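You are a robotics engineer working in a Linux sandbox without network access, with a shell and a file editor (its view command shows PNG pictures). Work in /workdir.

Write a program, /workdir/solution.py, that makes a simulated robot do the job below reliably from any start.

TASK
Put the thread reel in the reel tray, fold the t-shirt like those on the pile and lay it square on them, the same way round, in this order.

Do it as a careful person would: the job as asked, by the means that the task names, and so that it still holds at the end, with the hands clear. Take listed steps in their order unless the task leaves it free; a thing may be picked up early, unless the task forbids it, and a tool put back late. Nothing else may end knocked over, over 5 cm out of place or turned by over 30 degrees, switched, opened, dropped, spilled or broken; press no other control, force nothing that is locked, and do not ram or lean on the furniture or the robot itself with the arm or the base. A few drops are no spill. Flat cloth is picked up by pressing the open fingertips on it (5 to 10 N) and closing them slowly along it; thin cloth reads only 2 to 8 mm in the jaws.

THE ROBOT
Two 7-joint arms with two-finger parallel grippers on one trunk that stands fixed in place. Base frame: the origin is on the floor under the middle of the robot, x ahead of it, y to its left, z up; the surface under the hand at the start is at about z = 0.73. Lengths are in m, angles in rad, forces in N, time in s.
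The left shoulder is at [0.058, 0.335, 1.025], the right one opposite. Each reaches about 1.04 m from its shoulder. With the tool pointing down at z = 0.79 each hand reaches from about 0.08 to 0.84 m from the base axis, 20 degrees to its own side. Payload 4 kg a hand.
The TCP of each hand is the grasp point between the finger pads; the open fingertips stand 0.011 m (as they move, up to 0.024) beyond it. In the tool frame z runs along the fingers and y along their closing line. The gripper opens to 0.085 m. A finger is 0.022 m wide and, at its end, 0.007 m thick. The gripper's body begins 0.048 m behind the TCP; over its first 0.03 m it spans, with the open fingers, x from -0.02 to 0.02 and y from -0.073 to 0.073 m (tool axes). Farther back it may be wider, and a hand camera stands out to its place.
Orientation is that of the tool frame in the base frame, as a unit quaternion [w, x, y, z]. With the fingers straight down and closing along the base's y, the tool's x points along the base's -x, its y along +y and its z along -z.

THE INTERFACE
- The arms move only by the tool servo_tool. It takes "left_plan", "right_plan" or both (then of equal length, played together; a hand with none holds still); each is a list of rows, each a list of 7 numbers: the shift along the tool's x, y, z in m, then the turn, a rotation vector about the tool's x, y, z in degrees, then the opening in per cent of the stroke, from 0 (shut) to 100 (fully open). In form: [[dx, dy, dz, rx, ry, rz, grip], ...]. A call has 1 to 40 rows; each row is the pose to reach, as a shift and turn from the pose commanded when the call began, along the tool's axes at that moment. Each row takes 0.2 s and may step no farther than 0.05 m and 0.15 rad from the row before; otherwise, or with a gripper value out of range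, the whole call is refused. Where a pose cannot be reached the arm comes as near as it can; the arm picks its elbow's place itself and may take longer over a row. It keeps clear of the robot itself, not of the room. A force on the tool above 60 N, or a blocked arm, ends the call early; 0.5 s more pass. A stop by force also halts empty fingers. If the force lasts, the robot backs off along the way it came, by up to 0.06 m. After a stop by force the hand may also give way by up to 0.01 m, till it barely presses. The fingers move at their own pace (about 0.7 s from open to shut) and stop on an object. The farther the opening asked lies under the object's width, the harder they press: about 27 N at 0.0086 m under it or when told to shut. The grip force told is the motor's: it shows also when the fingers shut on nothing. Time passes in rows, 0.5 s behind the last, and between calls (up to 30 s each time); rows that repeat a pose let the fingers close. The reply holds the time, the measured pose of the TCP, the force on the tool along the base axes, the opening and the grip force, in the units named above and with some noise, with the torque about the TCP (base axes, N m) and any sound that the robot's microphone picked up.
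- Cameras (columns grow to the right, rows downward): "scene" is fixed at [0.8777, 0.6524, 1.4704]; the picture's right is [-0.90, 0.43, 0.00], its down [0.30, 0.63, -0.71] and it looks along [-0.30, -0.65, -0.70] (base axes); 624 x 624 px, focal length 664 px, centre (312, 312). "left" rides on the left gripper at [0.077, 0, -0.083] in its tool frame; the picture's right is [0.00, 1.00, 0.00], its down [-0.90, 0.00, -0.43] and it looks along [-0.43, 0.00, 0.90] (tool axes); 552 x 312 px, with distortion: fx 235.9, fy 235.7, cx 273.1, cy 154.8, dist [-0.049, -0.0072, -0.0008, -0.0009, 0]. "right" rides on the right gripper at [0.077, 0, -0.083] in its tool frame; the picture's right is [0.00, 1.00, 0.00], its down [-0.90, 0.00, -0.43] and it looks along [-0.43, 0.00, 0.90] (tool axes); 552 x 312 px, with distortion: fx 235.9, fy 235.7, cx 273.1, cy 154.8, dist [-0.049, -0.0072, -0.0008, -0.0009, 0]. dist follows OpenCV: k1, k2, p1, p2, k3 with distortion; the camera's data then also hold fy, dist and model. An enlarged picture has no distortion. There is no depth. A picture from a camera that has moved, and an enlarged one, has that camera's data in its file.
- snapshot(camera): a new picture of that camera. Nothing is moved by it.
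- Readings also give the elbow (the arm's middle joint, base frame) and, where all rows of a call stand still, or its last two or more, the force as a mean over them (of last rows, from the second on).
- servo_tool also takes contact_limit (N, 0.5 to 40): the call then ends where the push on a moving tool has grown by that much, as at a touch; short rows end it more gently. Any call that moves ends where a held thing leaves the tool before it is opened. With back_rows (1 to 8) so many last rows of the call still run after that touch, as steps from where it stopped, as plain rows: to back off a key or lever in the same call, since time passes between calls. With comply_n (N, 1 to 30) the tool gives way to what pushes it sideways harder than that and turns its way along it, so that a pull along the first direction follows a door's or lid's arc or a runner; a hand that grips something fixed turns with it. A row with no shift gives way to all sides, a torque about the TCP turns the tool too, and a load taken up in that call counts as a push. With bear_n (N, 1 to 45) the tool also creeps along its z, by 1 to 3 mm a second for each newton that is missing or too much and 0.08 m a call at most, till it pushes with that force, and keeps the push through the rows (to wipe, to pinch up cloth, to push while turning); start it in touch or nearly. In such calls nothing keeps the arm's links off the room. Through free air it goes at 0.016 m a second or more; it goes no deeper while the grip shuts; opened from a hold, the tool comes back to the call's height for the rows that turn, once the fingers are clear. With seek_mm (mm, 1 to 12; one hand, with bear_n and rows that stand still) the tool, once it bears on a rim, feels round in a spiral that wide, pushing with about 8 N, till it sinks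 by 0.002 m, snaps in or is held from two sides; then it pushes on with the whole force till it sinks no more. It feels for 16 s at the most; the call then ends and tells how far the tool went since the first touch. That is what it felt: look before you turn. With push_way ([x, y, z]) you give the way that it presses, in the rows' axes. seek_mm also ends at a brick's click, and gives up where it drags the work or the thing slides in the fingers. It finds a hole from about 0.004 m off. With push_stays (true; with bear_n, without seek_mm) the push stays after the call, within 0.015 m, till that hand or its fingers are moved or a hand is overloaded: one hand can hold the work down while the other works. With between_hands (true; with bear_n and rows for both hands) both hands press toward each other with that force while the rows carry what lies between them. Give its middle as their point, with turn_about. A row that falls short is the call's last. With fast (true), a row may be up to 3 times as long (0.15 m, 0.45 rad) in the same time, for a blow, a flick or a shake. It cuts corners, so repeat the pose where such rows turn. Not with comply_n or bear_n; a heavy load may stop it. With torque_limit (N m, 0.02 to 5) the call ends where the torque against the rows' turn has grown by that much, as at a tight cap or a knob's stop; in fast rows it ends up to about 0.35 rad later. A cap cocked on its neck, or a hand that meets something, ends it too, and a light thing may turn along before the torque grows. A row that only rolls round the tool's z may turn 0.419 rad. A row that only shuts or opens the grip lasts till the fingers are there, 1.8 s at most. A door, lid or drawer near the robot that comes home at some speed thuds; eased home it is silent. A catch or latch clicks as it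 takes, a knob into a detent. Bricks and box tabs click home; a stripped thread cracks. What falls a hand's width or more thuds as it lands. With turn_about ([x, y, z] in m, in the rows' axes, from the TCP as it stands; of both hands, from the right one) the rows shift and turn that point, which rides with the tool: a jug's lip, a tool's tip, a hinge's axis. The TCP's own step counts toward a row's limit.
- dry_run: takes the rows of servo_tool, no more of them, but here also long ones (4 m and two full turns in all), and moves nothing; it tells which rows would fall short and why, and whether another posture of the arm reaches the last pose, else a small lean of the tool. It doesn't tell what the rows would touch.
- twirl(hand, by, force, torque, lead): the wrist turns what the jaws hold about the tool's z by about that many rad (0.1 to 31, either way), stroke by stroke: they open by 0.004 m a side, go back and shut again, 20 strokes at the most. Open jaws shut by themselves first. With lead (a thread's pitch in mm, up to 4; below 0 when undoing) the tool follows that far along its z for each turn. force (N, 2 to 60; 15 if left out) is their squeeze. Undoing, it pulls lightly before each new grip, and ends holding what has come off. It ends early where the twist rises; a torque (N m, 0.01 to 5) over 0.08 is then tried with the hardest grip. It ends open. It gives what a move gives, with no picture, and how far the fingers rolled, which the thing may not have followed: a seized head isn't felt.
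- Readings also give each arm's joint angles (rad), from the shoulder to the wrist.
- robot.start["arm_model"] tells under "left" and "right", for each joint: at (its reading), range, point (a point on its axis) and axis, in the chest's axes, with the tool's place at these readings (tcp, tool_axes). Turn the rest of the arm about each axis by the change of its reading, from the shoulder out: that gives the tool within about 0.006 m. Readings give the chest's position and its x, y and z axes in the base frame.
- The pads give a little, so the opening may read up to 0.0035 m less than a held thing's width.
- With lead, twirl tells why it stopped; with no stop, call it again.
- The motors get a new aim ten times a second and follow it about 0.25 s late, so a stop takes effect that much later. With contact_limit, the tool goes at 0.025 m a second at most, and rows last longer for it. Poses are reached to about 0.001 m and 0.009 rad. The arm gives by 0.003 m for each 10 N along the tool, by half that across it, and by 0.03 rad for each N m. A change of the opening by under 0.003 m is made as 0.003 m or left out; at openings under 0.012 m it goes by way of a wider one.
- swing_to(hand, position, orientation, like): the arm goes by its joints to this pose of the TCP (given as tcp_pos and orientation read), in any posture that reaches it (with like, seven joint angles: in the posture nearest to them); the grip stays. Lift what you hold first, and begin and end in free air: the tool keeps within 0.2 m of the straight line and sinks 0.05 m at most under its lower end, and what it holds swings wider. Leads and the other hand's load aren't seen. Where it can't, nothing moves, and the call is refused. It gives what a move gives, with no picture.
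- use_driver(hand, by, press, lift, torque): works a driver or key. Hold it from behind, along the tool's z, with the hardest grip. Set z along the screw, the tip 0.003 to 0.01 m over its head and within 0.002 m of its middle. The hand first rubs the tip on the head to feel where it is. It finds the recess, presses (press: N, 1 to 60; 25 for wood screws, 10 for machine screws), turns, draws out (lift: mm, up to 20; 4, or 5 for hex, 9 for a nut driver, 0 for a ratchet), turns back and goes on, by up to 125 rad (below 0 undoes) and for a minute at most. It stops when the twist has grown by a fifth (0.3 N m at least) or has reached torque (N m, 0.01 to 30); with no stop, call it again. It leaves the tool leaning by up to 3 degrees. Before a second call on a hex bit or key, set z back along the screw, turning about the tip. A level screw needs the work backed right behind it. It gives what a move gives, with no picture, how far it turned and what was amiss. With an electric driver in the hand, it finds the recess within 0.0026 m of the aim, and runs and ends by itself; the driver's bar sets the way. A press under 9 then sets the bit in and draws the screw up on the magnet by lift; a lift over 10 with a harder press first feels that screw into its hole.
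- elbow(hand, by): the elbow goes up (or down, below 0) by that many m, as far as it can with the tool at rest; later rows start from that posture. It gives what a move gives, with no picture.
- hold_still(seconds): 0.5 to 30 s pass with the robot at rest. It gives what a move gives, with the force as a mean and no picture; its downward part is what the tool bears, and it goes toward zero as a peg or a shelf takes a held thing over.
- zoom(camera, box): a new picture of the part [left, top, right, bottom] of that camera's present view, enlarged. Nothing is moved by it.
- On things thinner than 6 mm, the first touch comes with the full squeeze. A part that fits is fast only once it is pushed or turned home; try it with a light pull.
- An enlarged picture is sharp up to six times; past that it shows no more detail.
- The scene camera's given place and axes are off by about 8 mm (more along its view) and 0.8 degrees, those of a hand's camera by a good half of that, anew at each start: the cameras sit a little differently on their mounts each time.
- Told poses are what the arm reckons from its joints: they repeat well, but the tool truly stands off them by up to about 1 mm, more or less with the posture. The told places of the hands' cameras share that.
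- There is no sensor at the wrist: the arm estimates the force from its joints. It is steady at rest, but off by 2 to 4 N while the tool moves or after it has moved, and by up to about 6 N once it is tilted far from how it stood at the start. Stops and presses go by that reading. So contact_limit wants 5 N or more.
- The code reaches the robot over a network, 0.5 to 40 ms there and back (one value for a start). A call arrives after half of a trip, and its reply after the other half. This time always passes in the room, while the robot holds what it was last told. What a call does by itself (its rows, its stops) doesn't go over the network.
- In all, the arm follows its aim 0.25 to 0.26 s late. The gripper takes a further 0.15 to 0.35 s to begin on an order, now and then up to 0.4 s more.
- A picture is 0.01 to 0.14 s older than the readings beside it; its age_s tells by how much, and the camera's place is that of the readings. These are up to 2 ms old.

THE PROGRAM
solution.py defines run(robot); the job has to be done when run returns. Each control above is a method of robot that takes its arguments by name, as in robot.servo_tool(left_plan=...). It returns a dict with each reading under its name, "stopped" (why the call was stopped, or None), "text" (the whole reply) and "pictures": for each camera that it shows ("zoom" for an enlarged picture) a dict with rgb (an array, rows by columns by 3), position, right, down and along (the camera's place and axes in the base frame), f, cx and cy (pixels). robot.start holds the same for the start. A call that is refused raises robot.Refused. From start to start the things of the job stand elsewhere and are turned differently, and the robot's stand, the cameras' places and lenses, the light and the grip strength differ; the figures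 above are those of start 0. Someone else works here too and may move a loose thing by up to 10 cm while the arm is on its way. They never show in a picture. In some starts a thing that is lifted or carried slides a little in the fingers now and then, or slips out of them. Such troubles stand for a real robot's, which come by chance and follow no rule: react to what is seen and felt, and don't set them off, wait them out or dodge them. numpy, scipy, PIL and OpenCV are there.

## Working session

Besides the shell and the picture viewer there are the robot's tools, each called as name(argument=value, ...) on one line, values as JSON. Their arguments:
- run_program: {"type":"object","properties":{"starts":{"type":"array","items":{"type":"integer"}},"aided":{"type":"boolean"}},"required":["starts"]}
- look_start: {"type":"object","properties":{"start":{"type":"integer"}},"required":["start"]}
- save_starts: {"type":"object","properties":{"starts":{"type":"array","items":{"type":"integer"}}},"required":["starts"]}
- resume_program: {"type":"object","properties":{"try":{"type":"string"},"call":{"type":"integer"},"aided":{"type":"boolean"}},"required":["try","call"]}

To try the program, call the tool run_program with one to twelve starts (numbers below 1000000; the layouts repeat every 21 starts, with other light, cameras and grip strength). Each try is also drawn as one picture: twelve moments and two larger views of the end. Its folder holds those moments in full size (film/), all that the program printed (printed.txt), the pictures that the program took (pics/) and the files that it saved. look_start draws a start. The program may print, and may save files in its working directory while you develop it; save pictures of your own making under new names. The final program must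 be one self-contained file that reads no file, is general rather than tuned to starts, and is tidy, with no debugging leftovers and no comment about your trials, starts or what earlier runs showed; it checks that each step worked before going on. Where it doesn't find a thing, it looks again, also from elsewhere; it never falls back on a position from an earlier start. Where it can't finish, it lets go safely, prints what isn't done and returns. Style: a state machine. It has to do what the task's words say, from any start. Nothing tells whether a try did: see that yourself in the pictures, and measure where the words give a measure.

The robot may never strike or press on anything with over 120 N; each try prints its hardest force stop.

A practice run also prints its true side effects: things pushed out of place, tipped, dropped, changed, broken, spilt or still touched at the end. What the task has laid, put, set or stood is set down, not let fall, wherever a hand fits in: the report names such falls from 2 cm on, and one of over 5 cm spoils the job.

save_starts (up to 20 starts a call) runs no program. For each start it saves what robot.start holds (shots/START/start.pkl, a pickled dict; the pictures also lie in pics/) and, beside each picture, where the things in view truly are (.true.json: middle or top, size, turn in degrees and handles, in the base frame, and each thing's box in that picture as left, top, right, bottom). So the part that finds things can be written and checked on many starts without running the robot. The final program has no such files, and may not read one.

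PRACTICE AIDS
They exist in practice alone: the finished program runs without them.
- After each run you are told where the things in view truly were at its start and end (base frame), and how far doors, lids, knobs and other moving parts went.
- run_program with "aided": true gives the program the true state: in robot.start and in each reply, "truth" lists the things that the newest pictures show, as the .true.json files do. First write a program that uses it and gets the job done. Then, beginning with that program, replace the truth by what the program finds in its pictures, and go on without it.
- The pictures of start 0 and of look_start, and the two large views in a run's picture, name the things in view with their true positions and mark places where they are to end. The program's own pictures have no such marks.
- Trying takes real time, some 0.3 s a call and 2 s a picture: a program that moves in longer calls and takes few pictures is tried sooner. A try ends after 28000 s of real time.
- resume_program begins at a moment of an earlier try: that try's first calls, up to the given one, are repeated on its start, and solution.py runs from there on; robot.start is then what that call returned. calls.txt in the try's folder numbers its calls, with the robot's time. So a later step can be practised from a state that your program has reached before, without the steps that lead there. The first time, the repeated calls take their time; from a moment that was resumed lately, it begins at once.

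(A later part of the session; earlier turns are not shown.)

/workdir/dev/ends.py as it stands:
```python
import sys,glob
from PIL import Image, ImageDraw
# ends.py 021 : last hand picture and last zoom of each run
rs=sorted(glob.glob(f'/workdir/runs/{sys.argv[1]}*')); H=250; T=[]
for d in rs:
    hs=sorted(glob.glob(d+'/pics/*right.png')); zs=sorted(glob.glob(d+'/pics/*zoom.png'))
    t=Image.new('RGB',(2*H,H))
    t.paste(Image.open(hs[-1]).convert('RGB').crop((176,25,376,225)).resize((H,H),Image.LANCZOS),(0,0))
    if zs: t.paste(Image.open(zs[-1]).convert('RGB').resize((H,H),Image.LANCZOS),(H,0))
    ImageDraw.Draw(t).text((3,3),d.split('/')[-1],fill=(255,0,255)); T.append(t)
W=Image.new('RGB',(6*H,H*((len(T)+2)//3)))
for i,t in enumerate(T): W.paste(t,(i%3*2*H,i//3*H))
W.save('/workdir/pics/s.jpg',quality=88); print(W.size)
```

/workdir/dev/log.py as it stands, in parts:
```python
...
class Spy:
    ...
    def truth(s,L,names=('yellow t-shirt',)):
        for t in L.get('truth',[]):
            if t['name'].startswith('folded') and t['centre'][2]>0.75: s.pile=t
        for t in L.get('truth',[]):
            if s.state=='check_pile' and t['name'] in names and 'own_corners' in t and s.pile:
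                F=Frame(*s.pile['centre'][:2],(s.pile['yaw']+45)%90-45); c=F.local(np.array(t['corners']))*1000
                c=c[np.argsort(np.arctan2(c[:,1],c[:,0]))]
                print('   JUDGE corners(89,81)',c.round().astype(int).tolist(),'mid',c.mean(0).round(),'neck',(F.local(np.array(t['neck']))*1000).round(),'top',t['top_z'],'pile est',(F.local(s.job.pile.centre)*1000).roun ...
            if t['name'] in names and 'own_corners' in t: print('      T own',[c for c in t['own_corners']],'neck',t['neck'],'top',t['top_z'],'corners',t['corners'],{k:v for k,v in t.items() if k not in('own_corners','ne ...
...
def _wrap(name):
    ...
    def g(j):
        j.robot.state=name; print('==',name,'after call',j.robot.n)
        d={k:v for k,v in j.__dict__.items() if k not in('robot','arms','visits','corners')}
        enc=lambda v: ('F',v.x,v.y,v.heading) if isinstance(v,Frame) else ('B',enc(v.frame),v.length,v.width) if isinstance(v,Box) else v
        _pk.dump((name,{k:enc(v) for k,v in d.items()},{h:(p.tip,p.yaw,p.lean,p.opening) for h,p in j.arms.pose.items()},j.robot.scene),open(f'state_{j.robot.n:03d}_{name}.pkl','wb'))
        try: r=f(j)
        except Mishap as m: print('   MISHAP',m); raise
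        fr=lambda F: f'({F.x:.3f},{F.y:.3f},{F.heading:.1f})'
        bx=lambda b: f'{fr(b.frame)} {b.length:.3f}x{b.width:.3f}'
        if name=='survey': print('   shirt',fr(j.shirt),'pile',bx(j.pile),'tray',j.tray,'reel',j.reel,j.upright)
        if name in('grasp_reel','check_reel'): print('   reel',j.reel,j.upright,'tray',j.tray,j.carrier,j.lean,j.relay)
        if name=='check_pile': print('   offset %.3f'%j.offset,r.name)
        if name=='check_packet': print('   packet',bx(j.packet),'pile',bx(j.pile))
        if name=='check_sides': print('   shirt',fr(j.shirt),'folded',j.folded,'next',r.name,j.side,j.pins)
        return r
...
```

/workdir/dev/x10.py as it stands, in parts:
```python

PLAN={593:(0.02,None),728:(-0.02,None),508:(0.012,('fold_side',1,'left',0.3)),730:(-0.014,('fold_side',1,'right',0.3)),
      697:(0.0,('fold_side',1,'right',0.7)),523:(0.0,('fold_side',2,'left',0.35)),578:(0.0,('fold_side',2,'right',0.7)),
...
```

run_program(starts=[1,4,5,9,12,15,17,44,20,48,53,58], aided=true)

```text
start 1: the program ran to its end; ended at 204 s after 88 calls; force stops 0; side effects: none; picture: runs/038_start1/film.png
truly, at the start (base frame, m): thread reel middle [0.593, 0.219, 0.751], turned -170.0 degrees; reel tray top [0.762, -0.257, 0.734], turned -81.0 degrees; yellow t-shirt middle [0.56, 0.018, 0.732], its own corners (two of the hem, then the upper outer ends) [[0.372, -0.11, 0.732], [0.383, 0.159, 0.735], [0.655, 0.223, 0.733], [0.639, -0.195, 0.733]], the middle of its top edge [0.72, 0.011, 0.732], 100% lying open; folded yellow t-shirt middle [0.491, -0.313, 0.76], turned -98.0 degrees; folded yellow t-shirt middle [0.486, -0.327, 0.74], turned -100.0 degrees; reel tray middle [0.762, -0.257, 0.741], turned -81.0 degrees
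truly, at the end (base frame, m): thread reel middle [0.76, -0.258, 0.755], turned 152.0 degrees; reel tray top [0.762, -0.257, 0.734], turned -81.0 degrees; yellow t-shirt middle [0.494, -0.313, 0.781], its own corners (two of the hem, then the upper outer ends) [[0.584, -0.302, 0.779], [0.57, -0.342, 0.779], [0.523, -0.28, 0.78], [0.504, -0.342, 0.782]], the middle of its top edge [0.569, -0.325, 0.776], 29% lying open; folded yellow t-shirt middle [0.491, -0.313, 0.76], turned -98.0 degrees; folded yellow t-shirt middle [0.486, -0.327, 0.74], turned -100.0 degrees; reel tray middle [0.762, -0.257, 0.741], turned -81.0 degrees

start 4: the program ran to its end; ended at 196 s after 86 calls; force stops 0; side effects: none; picture: runs/038_start4/film.png
truly, at the start (base frame, m): thread reel middle [0.728, 0.343, 0.751], turned -120.0 degrees; reel tray top [0.761, -0.196, 0.734], turned -68.0 degrees; yellow t-shirt middle [0.553, 0.117, 0.732], its own corners (two of the hem, then the upper outer ends) [[0.368, -0.015, 0.732], [0.373, 0.254, 0.735], [0.644, 0.324, 0.733], [0.637, -0.094, 0.733]], the middle of its top edge [0.713, 0.114, 0.732], 100% lying open; folded yellow t-shirt middle [0.49, -0.229, 0.76], turned -90.0 degrees; folded yellow t-shirt middle [0.487, -0.239, 0.74], turned -92.0 degrees; reel tray middle [0.761, -0.196, 0.741], turned -68.0 degrees
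truly, at the end (base frame, m): thread reel middle [0.761, -0.196, 0.755], turned -158.0 degrees; reel tray top [0.761, -0.196, 0.734], turned -68.0 degrees; yellow t-shirt middle [0.469, -0.229, 0.78], its own corners (two of the hem, then the upper outer ends) [[0.548, -0.213, 0.779], [0.55, -0.255, 0.78], [0.479, -0.188, 0.78], [0.478, -0.257, 0.782]], the middle of its top edge [0.556, -0.231, 0.778], 30% lying open; folded yellow t-shirt middle [0.493, -0.229, 0.76], turned -89.0 degrees; folded yellow t-shirt middle [0.49, -0.238, 0.74], turned -92.0 degrees; reel tray middle [0.761, -0.196, 0.741], turned -68.0 degrees

start 5: the program ran to its end; ended at 249 s after 103 calls; force stops 0; side effects: none; picture: runs/038_start5/film.png
truly, at the start (base frame, m): thread reel middle [0.508, 0.352, 0.751], turned -139.0 degrees; reel tray top [0.701, -0.302, 0.734], turned -115.0 degrees; yellow t-shirt middle [0.531, 0.071, 0.732], its own corners (two of the hem, then the upper outer ends) [[0.34, -0.052, 0.732], [0.358, 0.217, 0.735], [0.632, 0.273, 0.733], [0.604, -0.144, 0.733]], the middle of its top edge [0.691, 0.06, 0.732], 100% lying open; folded yellow t-shirt middle [0.492, -0.277, 0.76], turned -85.0 degrees; folded yellow t-shirt middle [0.492, -0.284, 0.74], turned -88.0 degrees; reel tray middle [0.701, -0.302, 0.741], turned -115.0 degrees
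truly, at the end (base frame, m): thread reel middle [0.701, -0.301, 0.755], turned 167.0 degrees; reel tray top [0.701, -0.302, 0.734], turned -115.0 degrees; yellow t-shirt middle [0.493, -0.274, 0.781], its own corners (two of the hem, then the upper outer ends) [[0.58, -0.249, 0.782], [0.571, -0.287, 0.781], [0.514, -0.24, 0.779], [0.508, -0.306, 0.784]], the middle of its top edge [0.571, -0.27, 0.784], 29% lying open; folded yellow t-shirt middle [0.492, -0.277, 0.76], turned -85.0 degrees; folded yellow t-shirt middle [0.492, -0.284, 0.74], turned -88.0 degrees; reel tray middle [0.701, -0.302, 0.741], turned -115.0 degrees

start 9: the program ran to its end; ended at 251 s after 117 calls; force stops 0; side effects: none; picture: runs/038_start9/film.png
truly, at the start (base frame, m): thread reel middle [0.73, 0.382, 0.751], turned -82.0 degrees; reel tray top [0.746, -0.232, 0.734], turned -111.0 degrees; yellow t-shirt middle [0.582, 0.06, 0.732], its own corners (two of the hem, then the upper outer ends) [[0.396, -0.07, 0.732], [0.403, 0.199, 0.735], [0.675, 0.266, 0.733], [0.663, -0.152, 0.733]], the middle of its top edge [0.742, 0.055, 0.732], 100% lying open; folded yellow t-shirt middle [0.508, -0.269, 0.76], turned -105.0 degrees; folded yellow t-shirt middle [0.502, -0.285, 0.74], turned -108.0 degrees; reel tray middle [0.746, -0.232, 0.741], turned -111.0 degrees
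truly, at the end (base frame, m): thread reel middle [0.746, -0.232, 0.755], turned -125.0 degrees; reel tray top [0.746, -0.232, 0.734], turned -111.0 degrees; yellow t-shirt middle [0.493, -0.255, 0.781], its own corners (two of the hem, then the upper outer ends) [[0.576, -0.27, 0.785], [0.555, -0.295, 0.779], [0.519, -0.229, 0.78], [0.484, -0.279, 0.782]], the middle of its top edge [0.567, -0.285, 0.777], 28% lying open; folded yellow t-shirt middle [0.508, -0.269, 0.76], turned -105.0 degrees; folded yellow t-shirt middle [0.502, -0.285, 0.74], turned -108.0 degrees; reel tray middle [0.746, -0.232, 0.741], turned -111.0 degrees

start 12: the program ran to its end; ended at 193 s after 80 calls; force stops 0; side effects: none; picture: runs/038_start12/film.png
truly, at the start (base frame, m): thread reel middle [0.697, 0.264, 0.751], turned -77.0 degrees; reel tray top [0.765, -0.26, 0.734], turned -57.0 degrees; yellow t-shirt middle [0.558, 0.01, 0.732], its own corners (two of the hem, then the upper outer ends) [[0.379, -0.13, 0.732], [0.372, 0.139, 0.735], [0.639, 0.221, 0.733], [0.651, -0.197, 0.733]], the middle of its top edge [0.718, 0.014, 0.732], 100% lying open; folded yellow t-shirt middle [0.554, -0.326, 0.76], turned -95.0 degrees; folded yellow t-shirt middle [0.55, -0.339, 0.74], turned -97.0 degrees; reel tray middle [0.765, -0.26, 0.741], turned -57.0 degrees
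truly, at the end (base frame, m): thread reel middle [0.765, -0.26, 0.755], turned -114.0 degrees; reel tray top [0.765, -0.26, 0.734], turned -57.0 degrees; yellow t-shirt middle [0.551, -0.326, 0.781], its own corners (two of the hem, then the upper outer ends) [[0.636, -0.305, 0.78], [0.627, -0.346, 0.779], [0.574, -0.289, 0.779], [0.55, -0.357, 0.784]], the middle of its top edge [0.631, -0.336, 0.783], 28% lying open; folded yellow t-shirt middle [0.554, -0.326, 0.76], turned -95.0 degrees; folded yellow t-shirt middle [0.55, -0.339, 0.74], turned -97.0 degrees; reel tray middle [0.765, -0.26, 0.741], turned -57.0 degrees

start 15: the program ran to its end; ended at 319 s after 130 calls; force stops 0; side effects: none; picture: runs/038_start15/film.png
truly, at the start (base frame, m): thread reel middle [0.523, 0.304, 0.751], turned 66.0 degrees; reel tray top [0.725, -0.153, 0.734], turned -96.0 degrees; yellow t-shirt middle [0.566, 0.09, 0.732], its own corners (two of the hem, then the upper outer ends) [[0.383, -0.045, 0.732], [0.384, 0.224, 0.735], [0.654, 0.299, 0.733], [0.653, -0.119, 0.733]], the middle of its top edge [0.726, 0.09, 0.732], 100% lying open; folded yellow t-shirt middle [0.493, -0.236, 0.76], turned -84.0 degrees; folded yellow t-shirt middle [0.493, -0.242, 0.74], turned -87.0 degrees; reel tray middle [0.725, -0.153, 0.741], turned -96.0 degrees
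truly, at the end (base frame, m): thread reel middle [0.724, -0.153, 0.755], turned 27.0 degrees; reel tray top [0.725, -0.153, 0.734], turned -96.0 degrees; yellow t-shirt middle [0.483, -0.247, 0.782], its own corners (two of the hem, then the upper outer ends) [[0.564, -0.208, 0.781], [0.562, -0.245, 0.779], [0.489, -0.299, 0.787], [0.502, -0.264, 0.783]], the middle of its top edge [0.565, -0.239, 0.782], 27% lying open; folded yellow t-shirt middle [0.493, -0.236, 0.76], turned -84.0 degrees; folded yellow t-shirt middle [0.493, -0.242, 0.74], turned -87.0 degrees; reel tray middle [0.725, -0.153, 0.741], turned -96.0 degrees

start 17: the program ran to its end; ended at 197 s after 80 calls; force stops 0; side effects: none; picture: runs/038_start17/film.png
truly, at the start (base frame, m): thread reel middle [0.578, 0.318, 0.751], turned 144.0 degrees; reel tray top [0.751, -0.178, 0.734], turned -95.0 degrees; yellow t-shirt middle [0.566, 0.04, 0.732], its own corners (two of the hem, then the upper outer ends) [[0.383, -0.095, 0.732], [0.384, 0.174, 0.735], [0.654, 0.249, 0.733], [0.653, -0.169, 0.733]], the middle of its top edge [0.726, 0.04, 0.732], 100% lying open; folded yellow t-shirt middle [0.504, -0.273, 0.76], turned -93.0 degrees; folded yellow t-shirt middle [0.5, -0.285, 0.74], turned -95.0 degrees; reel tray middle [0.751, -0.178, 0.741], turned -95.0 degrees
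truly, at the end (base frame, m): thread reel middle [0.751, -0.178, 0.755], turned 105.0 degrees; reel tray top [0.751, -0.178, 0.734], turned -95.0 degrees; yellow t-shirt middle [0.502, -0.272, 0.781], its own corners (two of the hem, then the upper outer ends) [[0.585, -0.245, 0.787], [0.587, -0.295, 0.78], [0.517, -0.243, 0.777], [0.507, -0.304, 0.781]], the middle of its top edge [0.579, -0.277, 0.776], 29% lying open; folded yellow t-shirt middle [0.504, -0.273, 0.76], turned -93.0 degrees; folded yellow t-shirt middle [0.5, -0.285, 0.74], turned -95.0 degrees; reel tray middle [0.751, -0.178, 0.741], turned -95.0 degrees

start 44: the program ran to its end; ended at 275 s after 117 calls; force stops 0; side effects: none; picture: runs/038_start44/film.png
truly, at the start (base frame, m): thread reel middle [0.719, 0.209, 0.751], turned -9.0 degrees; reel tray top [0.732, -0.276, 0.734], turned -101.0 degrees; yellow t-shirt middle [0.567, 0.022, 0.732], its own corners (two of the hem, then the upper outer ends) [[0.39, -0.119, 0.732], [0.38, 0.15, 0.735], [0.647, 0.234, 0.733], [0.662, -0.184, 0.733]], the middle of its top edge [0.727, 0.028, 0.732], 100% lying open; folded yellow t-shirt middle [0.495, -0.325, 0.76], turned -85.0 degrees; folded yellow t-shirt middle [0.495, -0.331, 0.74], turned -88.0 degrees; reel tray middle [0.732, -0.276, 0.741], turned -101.0 degrees
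truly, at the end (base frame, m): thread reel middle [0.732, -0.276, 0.755], turned -44.0 degrees; reel tray top [0.732, -0.276, 0.734], turned -101.0 degrees; yellow t-shirt middle [0.469, 0.0, 0.732], its own corners (two of the hem, then the upper outer ends) [[0.323, -0.034, 0.69], [0.322, 0.012, 0.683], [0.556, -0.028, 0.742], [0.547, 0.034, 0.74]], the middle of its top edge [0.623, 0.014, 0.732], 51% lying open; folded yellow t-shirt middle [0.495, -0.325, 0.76], turned -85.0 degrees; folded yellow t-shirt middle [0.495, -0.331, 0.74], turned -88.0 degrees; reel tray middle [0.732, -0.276, 0.741], turned -101.0 degrees

start 20: the program ran to its end; ended at 272 s after 117 calls; force stops 0; side effects: none; picture: runs/038_start20/film.png
truly, at the start (base frame, m): thread reel middle [0.534, 0.456, 0.751], turned 99.0 degrees; reel tray top [0.695, -0.164, 0.734], turned -78.0 degrees; yellow t-shirt middle [0.521, 0.137, 0.732], its own corners (two of the hem, then the upper outer ends) [[0.328, 0.018, 0.732], [0.351, 0.286, 0.735], [0.626, 0.337, 0.733], [0.59, -0.079, 0.733]], the middle of its top edge [0.681, 0.123, 0.732], 100% lying open; folded yellow t-shirt middle [0.444, -0.233, 0.76], turned -80.0 degrees; folded yellow t-shirt middle [0.444, -0.236, 0.74], turned -83.0 degrees; reel tray middle [0.695, -0.164, 0.741], turned -78.0 degrees
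truly, at the end (base frame, m): thread reel middle [0.695, -0.165, 0.755], turned 46.0 degrees; reel tray top [0.695, -0.164, 0.734], turned -78.0 degrees; yellow t-shirt middle [0.472, 0.14, 0.738], its own corners (two of the hem, then the upper outer ends) [[0.437, 0.182, 0.751], [0.306, 0.18, 0.755], [0.548, 0.091, 0.742], [0.55, 0.158, 0.741]], the middle of its top edge [0.621, 0.121, 0.732], 49% lying open; folded yellow t-shirt middle [0.444, -0.233, 0.76], turned -80.0 degrees; folded yellow t-shirt middle [0.444, -0.236, 0.74], turned -83.0 degrees; reel tray middle [0.695, -0.164, 0.741], turned -78.0 degrees

start 48: the program ran to its end; ended at 195 s after 80 calls; force stops 0; side effects: none; picture: runs/038_start48/film.png
truly, at the start (base frame, m): thread reel middle [0.659, 0.362, 0.751], turned 4.0 degrees; reel tray top [0.745, -0.174, 0.734], turned -66.0 degrees; yellow t-shirt middle [0.513, 0.117, 0.732], its own corners (two of the hem, then the upper outer ends) [[0.331, -0.019, 0.732], [0.33, 0.25, 0.735], [0.599, 0.326, 0.733], [0.601, -0.092, 0.733]], the middle of its top edge [0.673, 0.118, 0.732], 100% lying open; folded yellow t-shirt middle [0.489, -0.228, 0.76], turned -77.0 degrees; folded yellow t-shirt middle [0.489, -0.231, 0.74], turned -80.0 degrees; reel tray middle [0.745, -0.174, 0.741], turned -66.0 degrees
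truly, at the end (base frame, m): thread reel middle [0.745, -0.173, 0.755], turned -36.0 degrees; reel tray top [0.745, -0.174, 0.734], turned -66.0 degrees; yellow t-shirt middle [0.474, -0.235, 0.782], its own corners (two of the hem, then the upper outer ends) [[0.524, -0.179, 0.78], [0.547, -0.233, 0.78], [0.49, -0.191, 0.782], [0.499, -0.26, 0.784]], the middle of its top edge [0.561, -0.22, 0.776], 28% lying open; folded yellow t-shirt middle [0.489, -0.228, 0.76], turned -77.0 degrees; folded yellow t-shirt middle [0.489, -0.231, 0.74], turned -80.0 degrees; reel tray middle [0.745, -0.174, 0.741], turned -66.0 degrees

start 53: the program ran to its end; ended at 230 s after 102 calls; force stops 0; side effects: none; picture: runs/038_start53/film.png
truly, at the start (base frame, m): thread reel middle [0.414, 0.301, 0.751], turned 176.0 degrees; reel tray top [0.698, -0.237, 0.734], turned -126.0 degrees; yellow t-shirt middle [0.521, 0.054, 0.732], its own corners (two of the hem, then the upper outer ends) [[0.339, -0.082, 0.732], [0.338, 0.187, 0.735], [0.607, 0.263, 0.733], [0.609, -0.155, 0.733]], the middle of its top edge [0.681, 0.055, 0.732], 100% lying open; folded yellow t-shirt middle [0.486, -0.294, 0.76], turned -92.0 degrees; folded yellow t-shirt middle [0.482, -0.305, 0.74], turned -95.0 degrees; reel tray middle [0.698, -0.237, 0.741], turned -126.0 degrees
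truly, at the end (base frame, m): thread reel middle [0.697, -0.234, 0.755], turned 124.0 degrees; reel tray top [0.698, -0.237, 0.734], turned -126.0 degrees; yellow t-shirt middle [0.503, -0.293, 0.78], its own corners (two of the hem, then the upper outer ends) [[0.596, -0.274, 0.764], [0.597, -0.323, 0.758], [0.535, -0.266, 0.779], [0.517, -0.316, 0.781]], the middle of its top edge [0.569, -0.281, 0.778], 30% lying open; folded yellow t-shirt middle [0.486, -0.294, 0.76], turned -92.0 degrees; folded yellow t-shirt middle [0.482, -0.305, 0.74], turned -95.0 degrees; reel tray middle [0.698, -0.237, 0.741], turned -126.0 degrees

start 58: the program ran to its end; ended at 225 s after 107 calls; force stops 0; side effects: none; picture: runs/038_start58/film.png
truly, at the start (base frame, m): thread reel middle [0.609, 0.32, 0.751], turned 113.0 degrees; reel tray top [0.774, -0.274, 0.734], turned -118.0 degrees; yellow t-shirt middle [0.593, 0.079, 0.732], its own corners (two of the hem, then the upper outer ends) [[0.406, -0.049, 0.732], [0.416, 0.22, 0.735], [0.688, 0.285, 0.733], [0.673, -0.133, 0.733]], the middle of its top edge [0.753, 0.073, 0.732], 100% lying open; folded yellow t-shirt middle [0.535, -0.286, 0.76], turned -91.0 degrees; folded yellow t-shirt middle [0.532, -0.297, 0.74], turned -94.0 degrees; reel tray middle [0.774, -0.274, 0.741], turned -118.0 degrees
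truly, at the end (base frame, m): thread reel middle [0.775, -0.275, 0.755], turned 68.0 degrees; reel tray top [0.774, -0.274, 0.734], turned -118.0 degrees; yellow t-shirt middle [0.51, -0.28, 0.78], its own corners (two of the hem, then the upper outer ends) [[0.593, -0.259, 0.78], [0.587, -0.314, 0.78], [0.528, -0.244, 0.78], [0.521, -0.312, 0.783]], the middle of its top edge [0.598, -0.291, 0.777], 29% lying open; folded yellow t-shirt middle [0.535, -0.286, 0.76], turned -91.0 degrees; folded yellow t-shirt middle [0.532, -0.297, 0.74], turned -94.0 degrees; reel tray middle [0.774, -0.274, 0.741], turned -118.0 degrees
```

```bash
cd /workdir/runs; for r in 038*; do echo "#### $r"; grep "MISHAP\|Not done" $r/log.txt | cut -c1-90 | sed 's/   MISHAP//' | uniq -c | tr '\n' ';' | sed 's/  */ /g'; echo; grep '^==' $r/log.txt | awk '{print $2}' | sed 's/_reel/R/;s/check_sides/cs/;s/fold_side/fs/;s/check_packet/cp/;s/_packet//;s/_top//;s/check_pile/c/' | tail -n +5| tr '\n' ' '; echo; grep "JUDGE\|   offset" $r/log.txt | uniq | sed 's/   JUDGE corners(89,81)//;s/pile est.*//' | paste - - | sed 's/  */ /g'; done; cd ../dev; python3 ends.py 038
```

```text
#### 038_start1
 1 lay offset 0.02;
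cs fs cs fs cs fold_hem cp turn cp lift lay smooth c square c 
 [[-59, -79], [90, -71], [94, 71], [-63, 76]] mid [16. -1.] neck [97. -3.] top 0.801 	 offset 0.027 SQUARE_TOP
 [[-69, -76], [93, -66], [94, 71], [-74, 75]] mid [11. 1.] neck [79. -1.] top 0.802 	 offset 0.005 DONE
#### 038_start12
 1 injected ('fold_side', 1, 'right', 0.7); 1 lay offset 0.0;
cs fs cs fs cs fold_hem cp turn cp lift lay smooth c 
 [[-68, -79], [87, -63], [84, 72], [-74, 82]] mid [7. 3.] neck [78. -3.] top 0.801 	 offset 0.005 DONE
#### 038_start15
 1 injected ('fold_side', 2, 'left', 0.35); 1 injected; 1 lay offset 0.0;
cs fs cs fs cs fs cs fs cs fs cs fs cs fold_hem cp turn cp lift lay smooth c 
 [[-80, -76], [80, -66], [74, 67], [-83, 68]] mid [-2. -2.] neck [ 71. -11.] top 0.808 	 offset -0.001 DONE
#### 038_start17
 1 injected ('fold_side', 2, 'right', 0.7); 1 lay offset 0.0;
cs fs cs fs cs fold_hem cp turn cp lift lay smooth c 
 [[-64, -83], [98, -55], [83, 75], [-75, 79]] mid [11. 4.] neck [75. -0.] top 0.804 	 offset 0.002 DONE
#### 038_start20
 1 injected ('fold_hem', 1, 'right', 0.45); 1 injected; 4 a hand has no good hold on the cloth; 1 Not done: fold the shirt; lay the shirt square on the pile;
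cs fs cs fs cs fold_hem cs fold_hem cs fold_hem cs fold_hem cs fold_hem give_up 
#### 038_start4
 1 lay offset -0.02;
cs fs cs fs cs fold_hem cp turn cp lift lay smooth c square c 
 [[-106, -73], [54, -75], [58, 61], [-98, 83]] mid [-23. -1.] neck [43. -2.] top 0.801 	 offset -0.030 SQUARE_TOP
 [[-95, -76], [63, -78], [65, 64], [-91, 84]] mid [-15. -2.] neck [63. -3.] top 0.8 	 offset -0.008 DONE
#### 038_start44
 1 injected ('fold_hem', 1, 'left', 0.25); 1 injected; 4 a hand has no good hold on the cloth; 1 Not done: fold the shirt; lay the shirt square on the pile;
cs fs cs fs cs fold_hem cs fold_hem cs fold_hem cs fold_hem cs fold_hem give_up 
#### 038_start48
 1 injected ('fold_hem', 1, 'right', 0.8); 1 lay offset 0.0;
cs fs cs fs cs fold_hem cp turn cp lift lay smooth c 
 [[-89, -81], [65, -75], [59, 74], [-95, 70]] mid [-15. -3.] neck [72. -8.] top 0.801 	 offset -0.000 DONE
#### 038_start5
 1 injected ('fold_side', 1, 'left', 0.3); 1 injected; 1 lay offset 0.012;
cs fs cs fs cs fs cs fold_hem cp turn cp lift lay smooth c square c 
 [[-68, -70], [91, -60], [99, 64], [-66, 83]] mid [14. 4.] neck [83. -3.] top 0.804 	 offset 0.009 SQUARE_TOP
 [[-71, -70], [92, -60], [99, 65], [-69, 83]] mid [13. 4.] neck [79. 0.] top 0.8 	 offset 0.003 DONE
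#### 038_start53
 1 lay offset 0.028;
cs fs cs fs cs fold_hem cp turn cp lift lay smooth c square c square c square c 
 [[-33, -86], [105, -72], [112, 68], [-43, 75]] mid [35. -4.] neck [105. -1.] top 0.801 	 offset 0.032 SQUARE_TOP
 [[-36, -85], [108, -65], [112, 68], [-57, 72]] mid [32. -3.] neck [96. 6.] top 0.801 	 offset 0.022 SQUARE_TOP
 [[-41, -82], [107, -64], [112, 68], [-64, 74]] mid [29. -1.] neck [87. 12.] top 0.809 	 offset 0.009 SQUARE_TOP
 [[-42, -82], [107, -64], [112, 69], [-66, 75]] mid [28. -1.] neck [82. 16.] top 0.81 	 offset 0.006 DONE
#### 038_start58
 1 injected ('fold_side', 2, 'left', 0.8); 1 lay offset -0.025;
cs fs cs fs cs fold_hem cp turn cp lift lay smooth c square c square c square c 
 [[-110, -64], [48, -71], [58, 75], [-100, 87]] mid [-26. 7.] neck [48. -4.] top 0.796 	 offset -0.024 SQUARE_TOP
 [[-102, -71], [51, -73], [60, 77], [-96, 88]] mid [-22. 5.] neck [57. -4.] top 0.797 	 offset -0.015 SQUARE_TOP
 [[-101, -71], [52, -74], [60, 77], [-93, 88]] mid [-20. 5.] neck [61. -4.] top 0.797 	 offset -0.010 SQUARE_TOP
 [[-99, -71], [53, -74], [61, 78], [-91, 88]] mid [-19. 5.] neck [63. -4.] top 0.797 	 offset -0.007 DONE
#### 038_start9
 1 injected ('fold_side', 1, 'right', 0.3); 1 injected; 1 lay offset -0.014;
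cs fs cs fs cs fs cs fold_hem cp turn cp lift lay smooth c square c square c 
 [[-105, -55], [53, -65], [74, 59], [-80, 97]] mid [-15. 9.] neck [54. -2.] top 0.801 	 offset -0.016 SQUARE_TOP
 [[-103, -56], [55, -68], [79, 61], [-77, 96]] mid [-12. 9.] neck [60. -0.] top 0.799 	 offset -0.009 SQUARE_TOP
 [[-101, -55], [56, -69], [79, 62], [-74, 97]] mid [-10. 9.] neck [61. -0.] top 0.8 	 offset -0.005 DONE
(1500, 1000)
```

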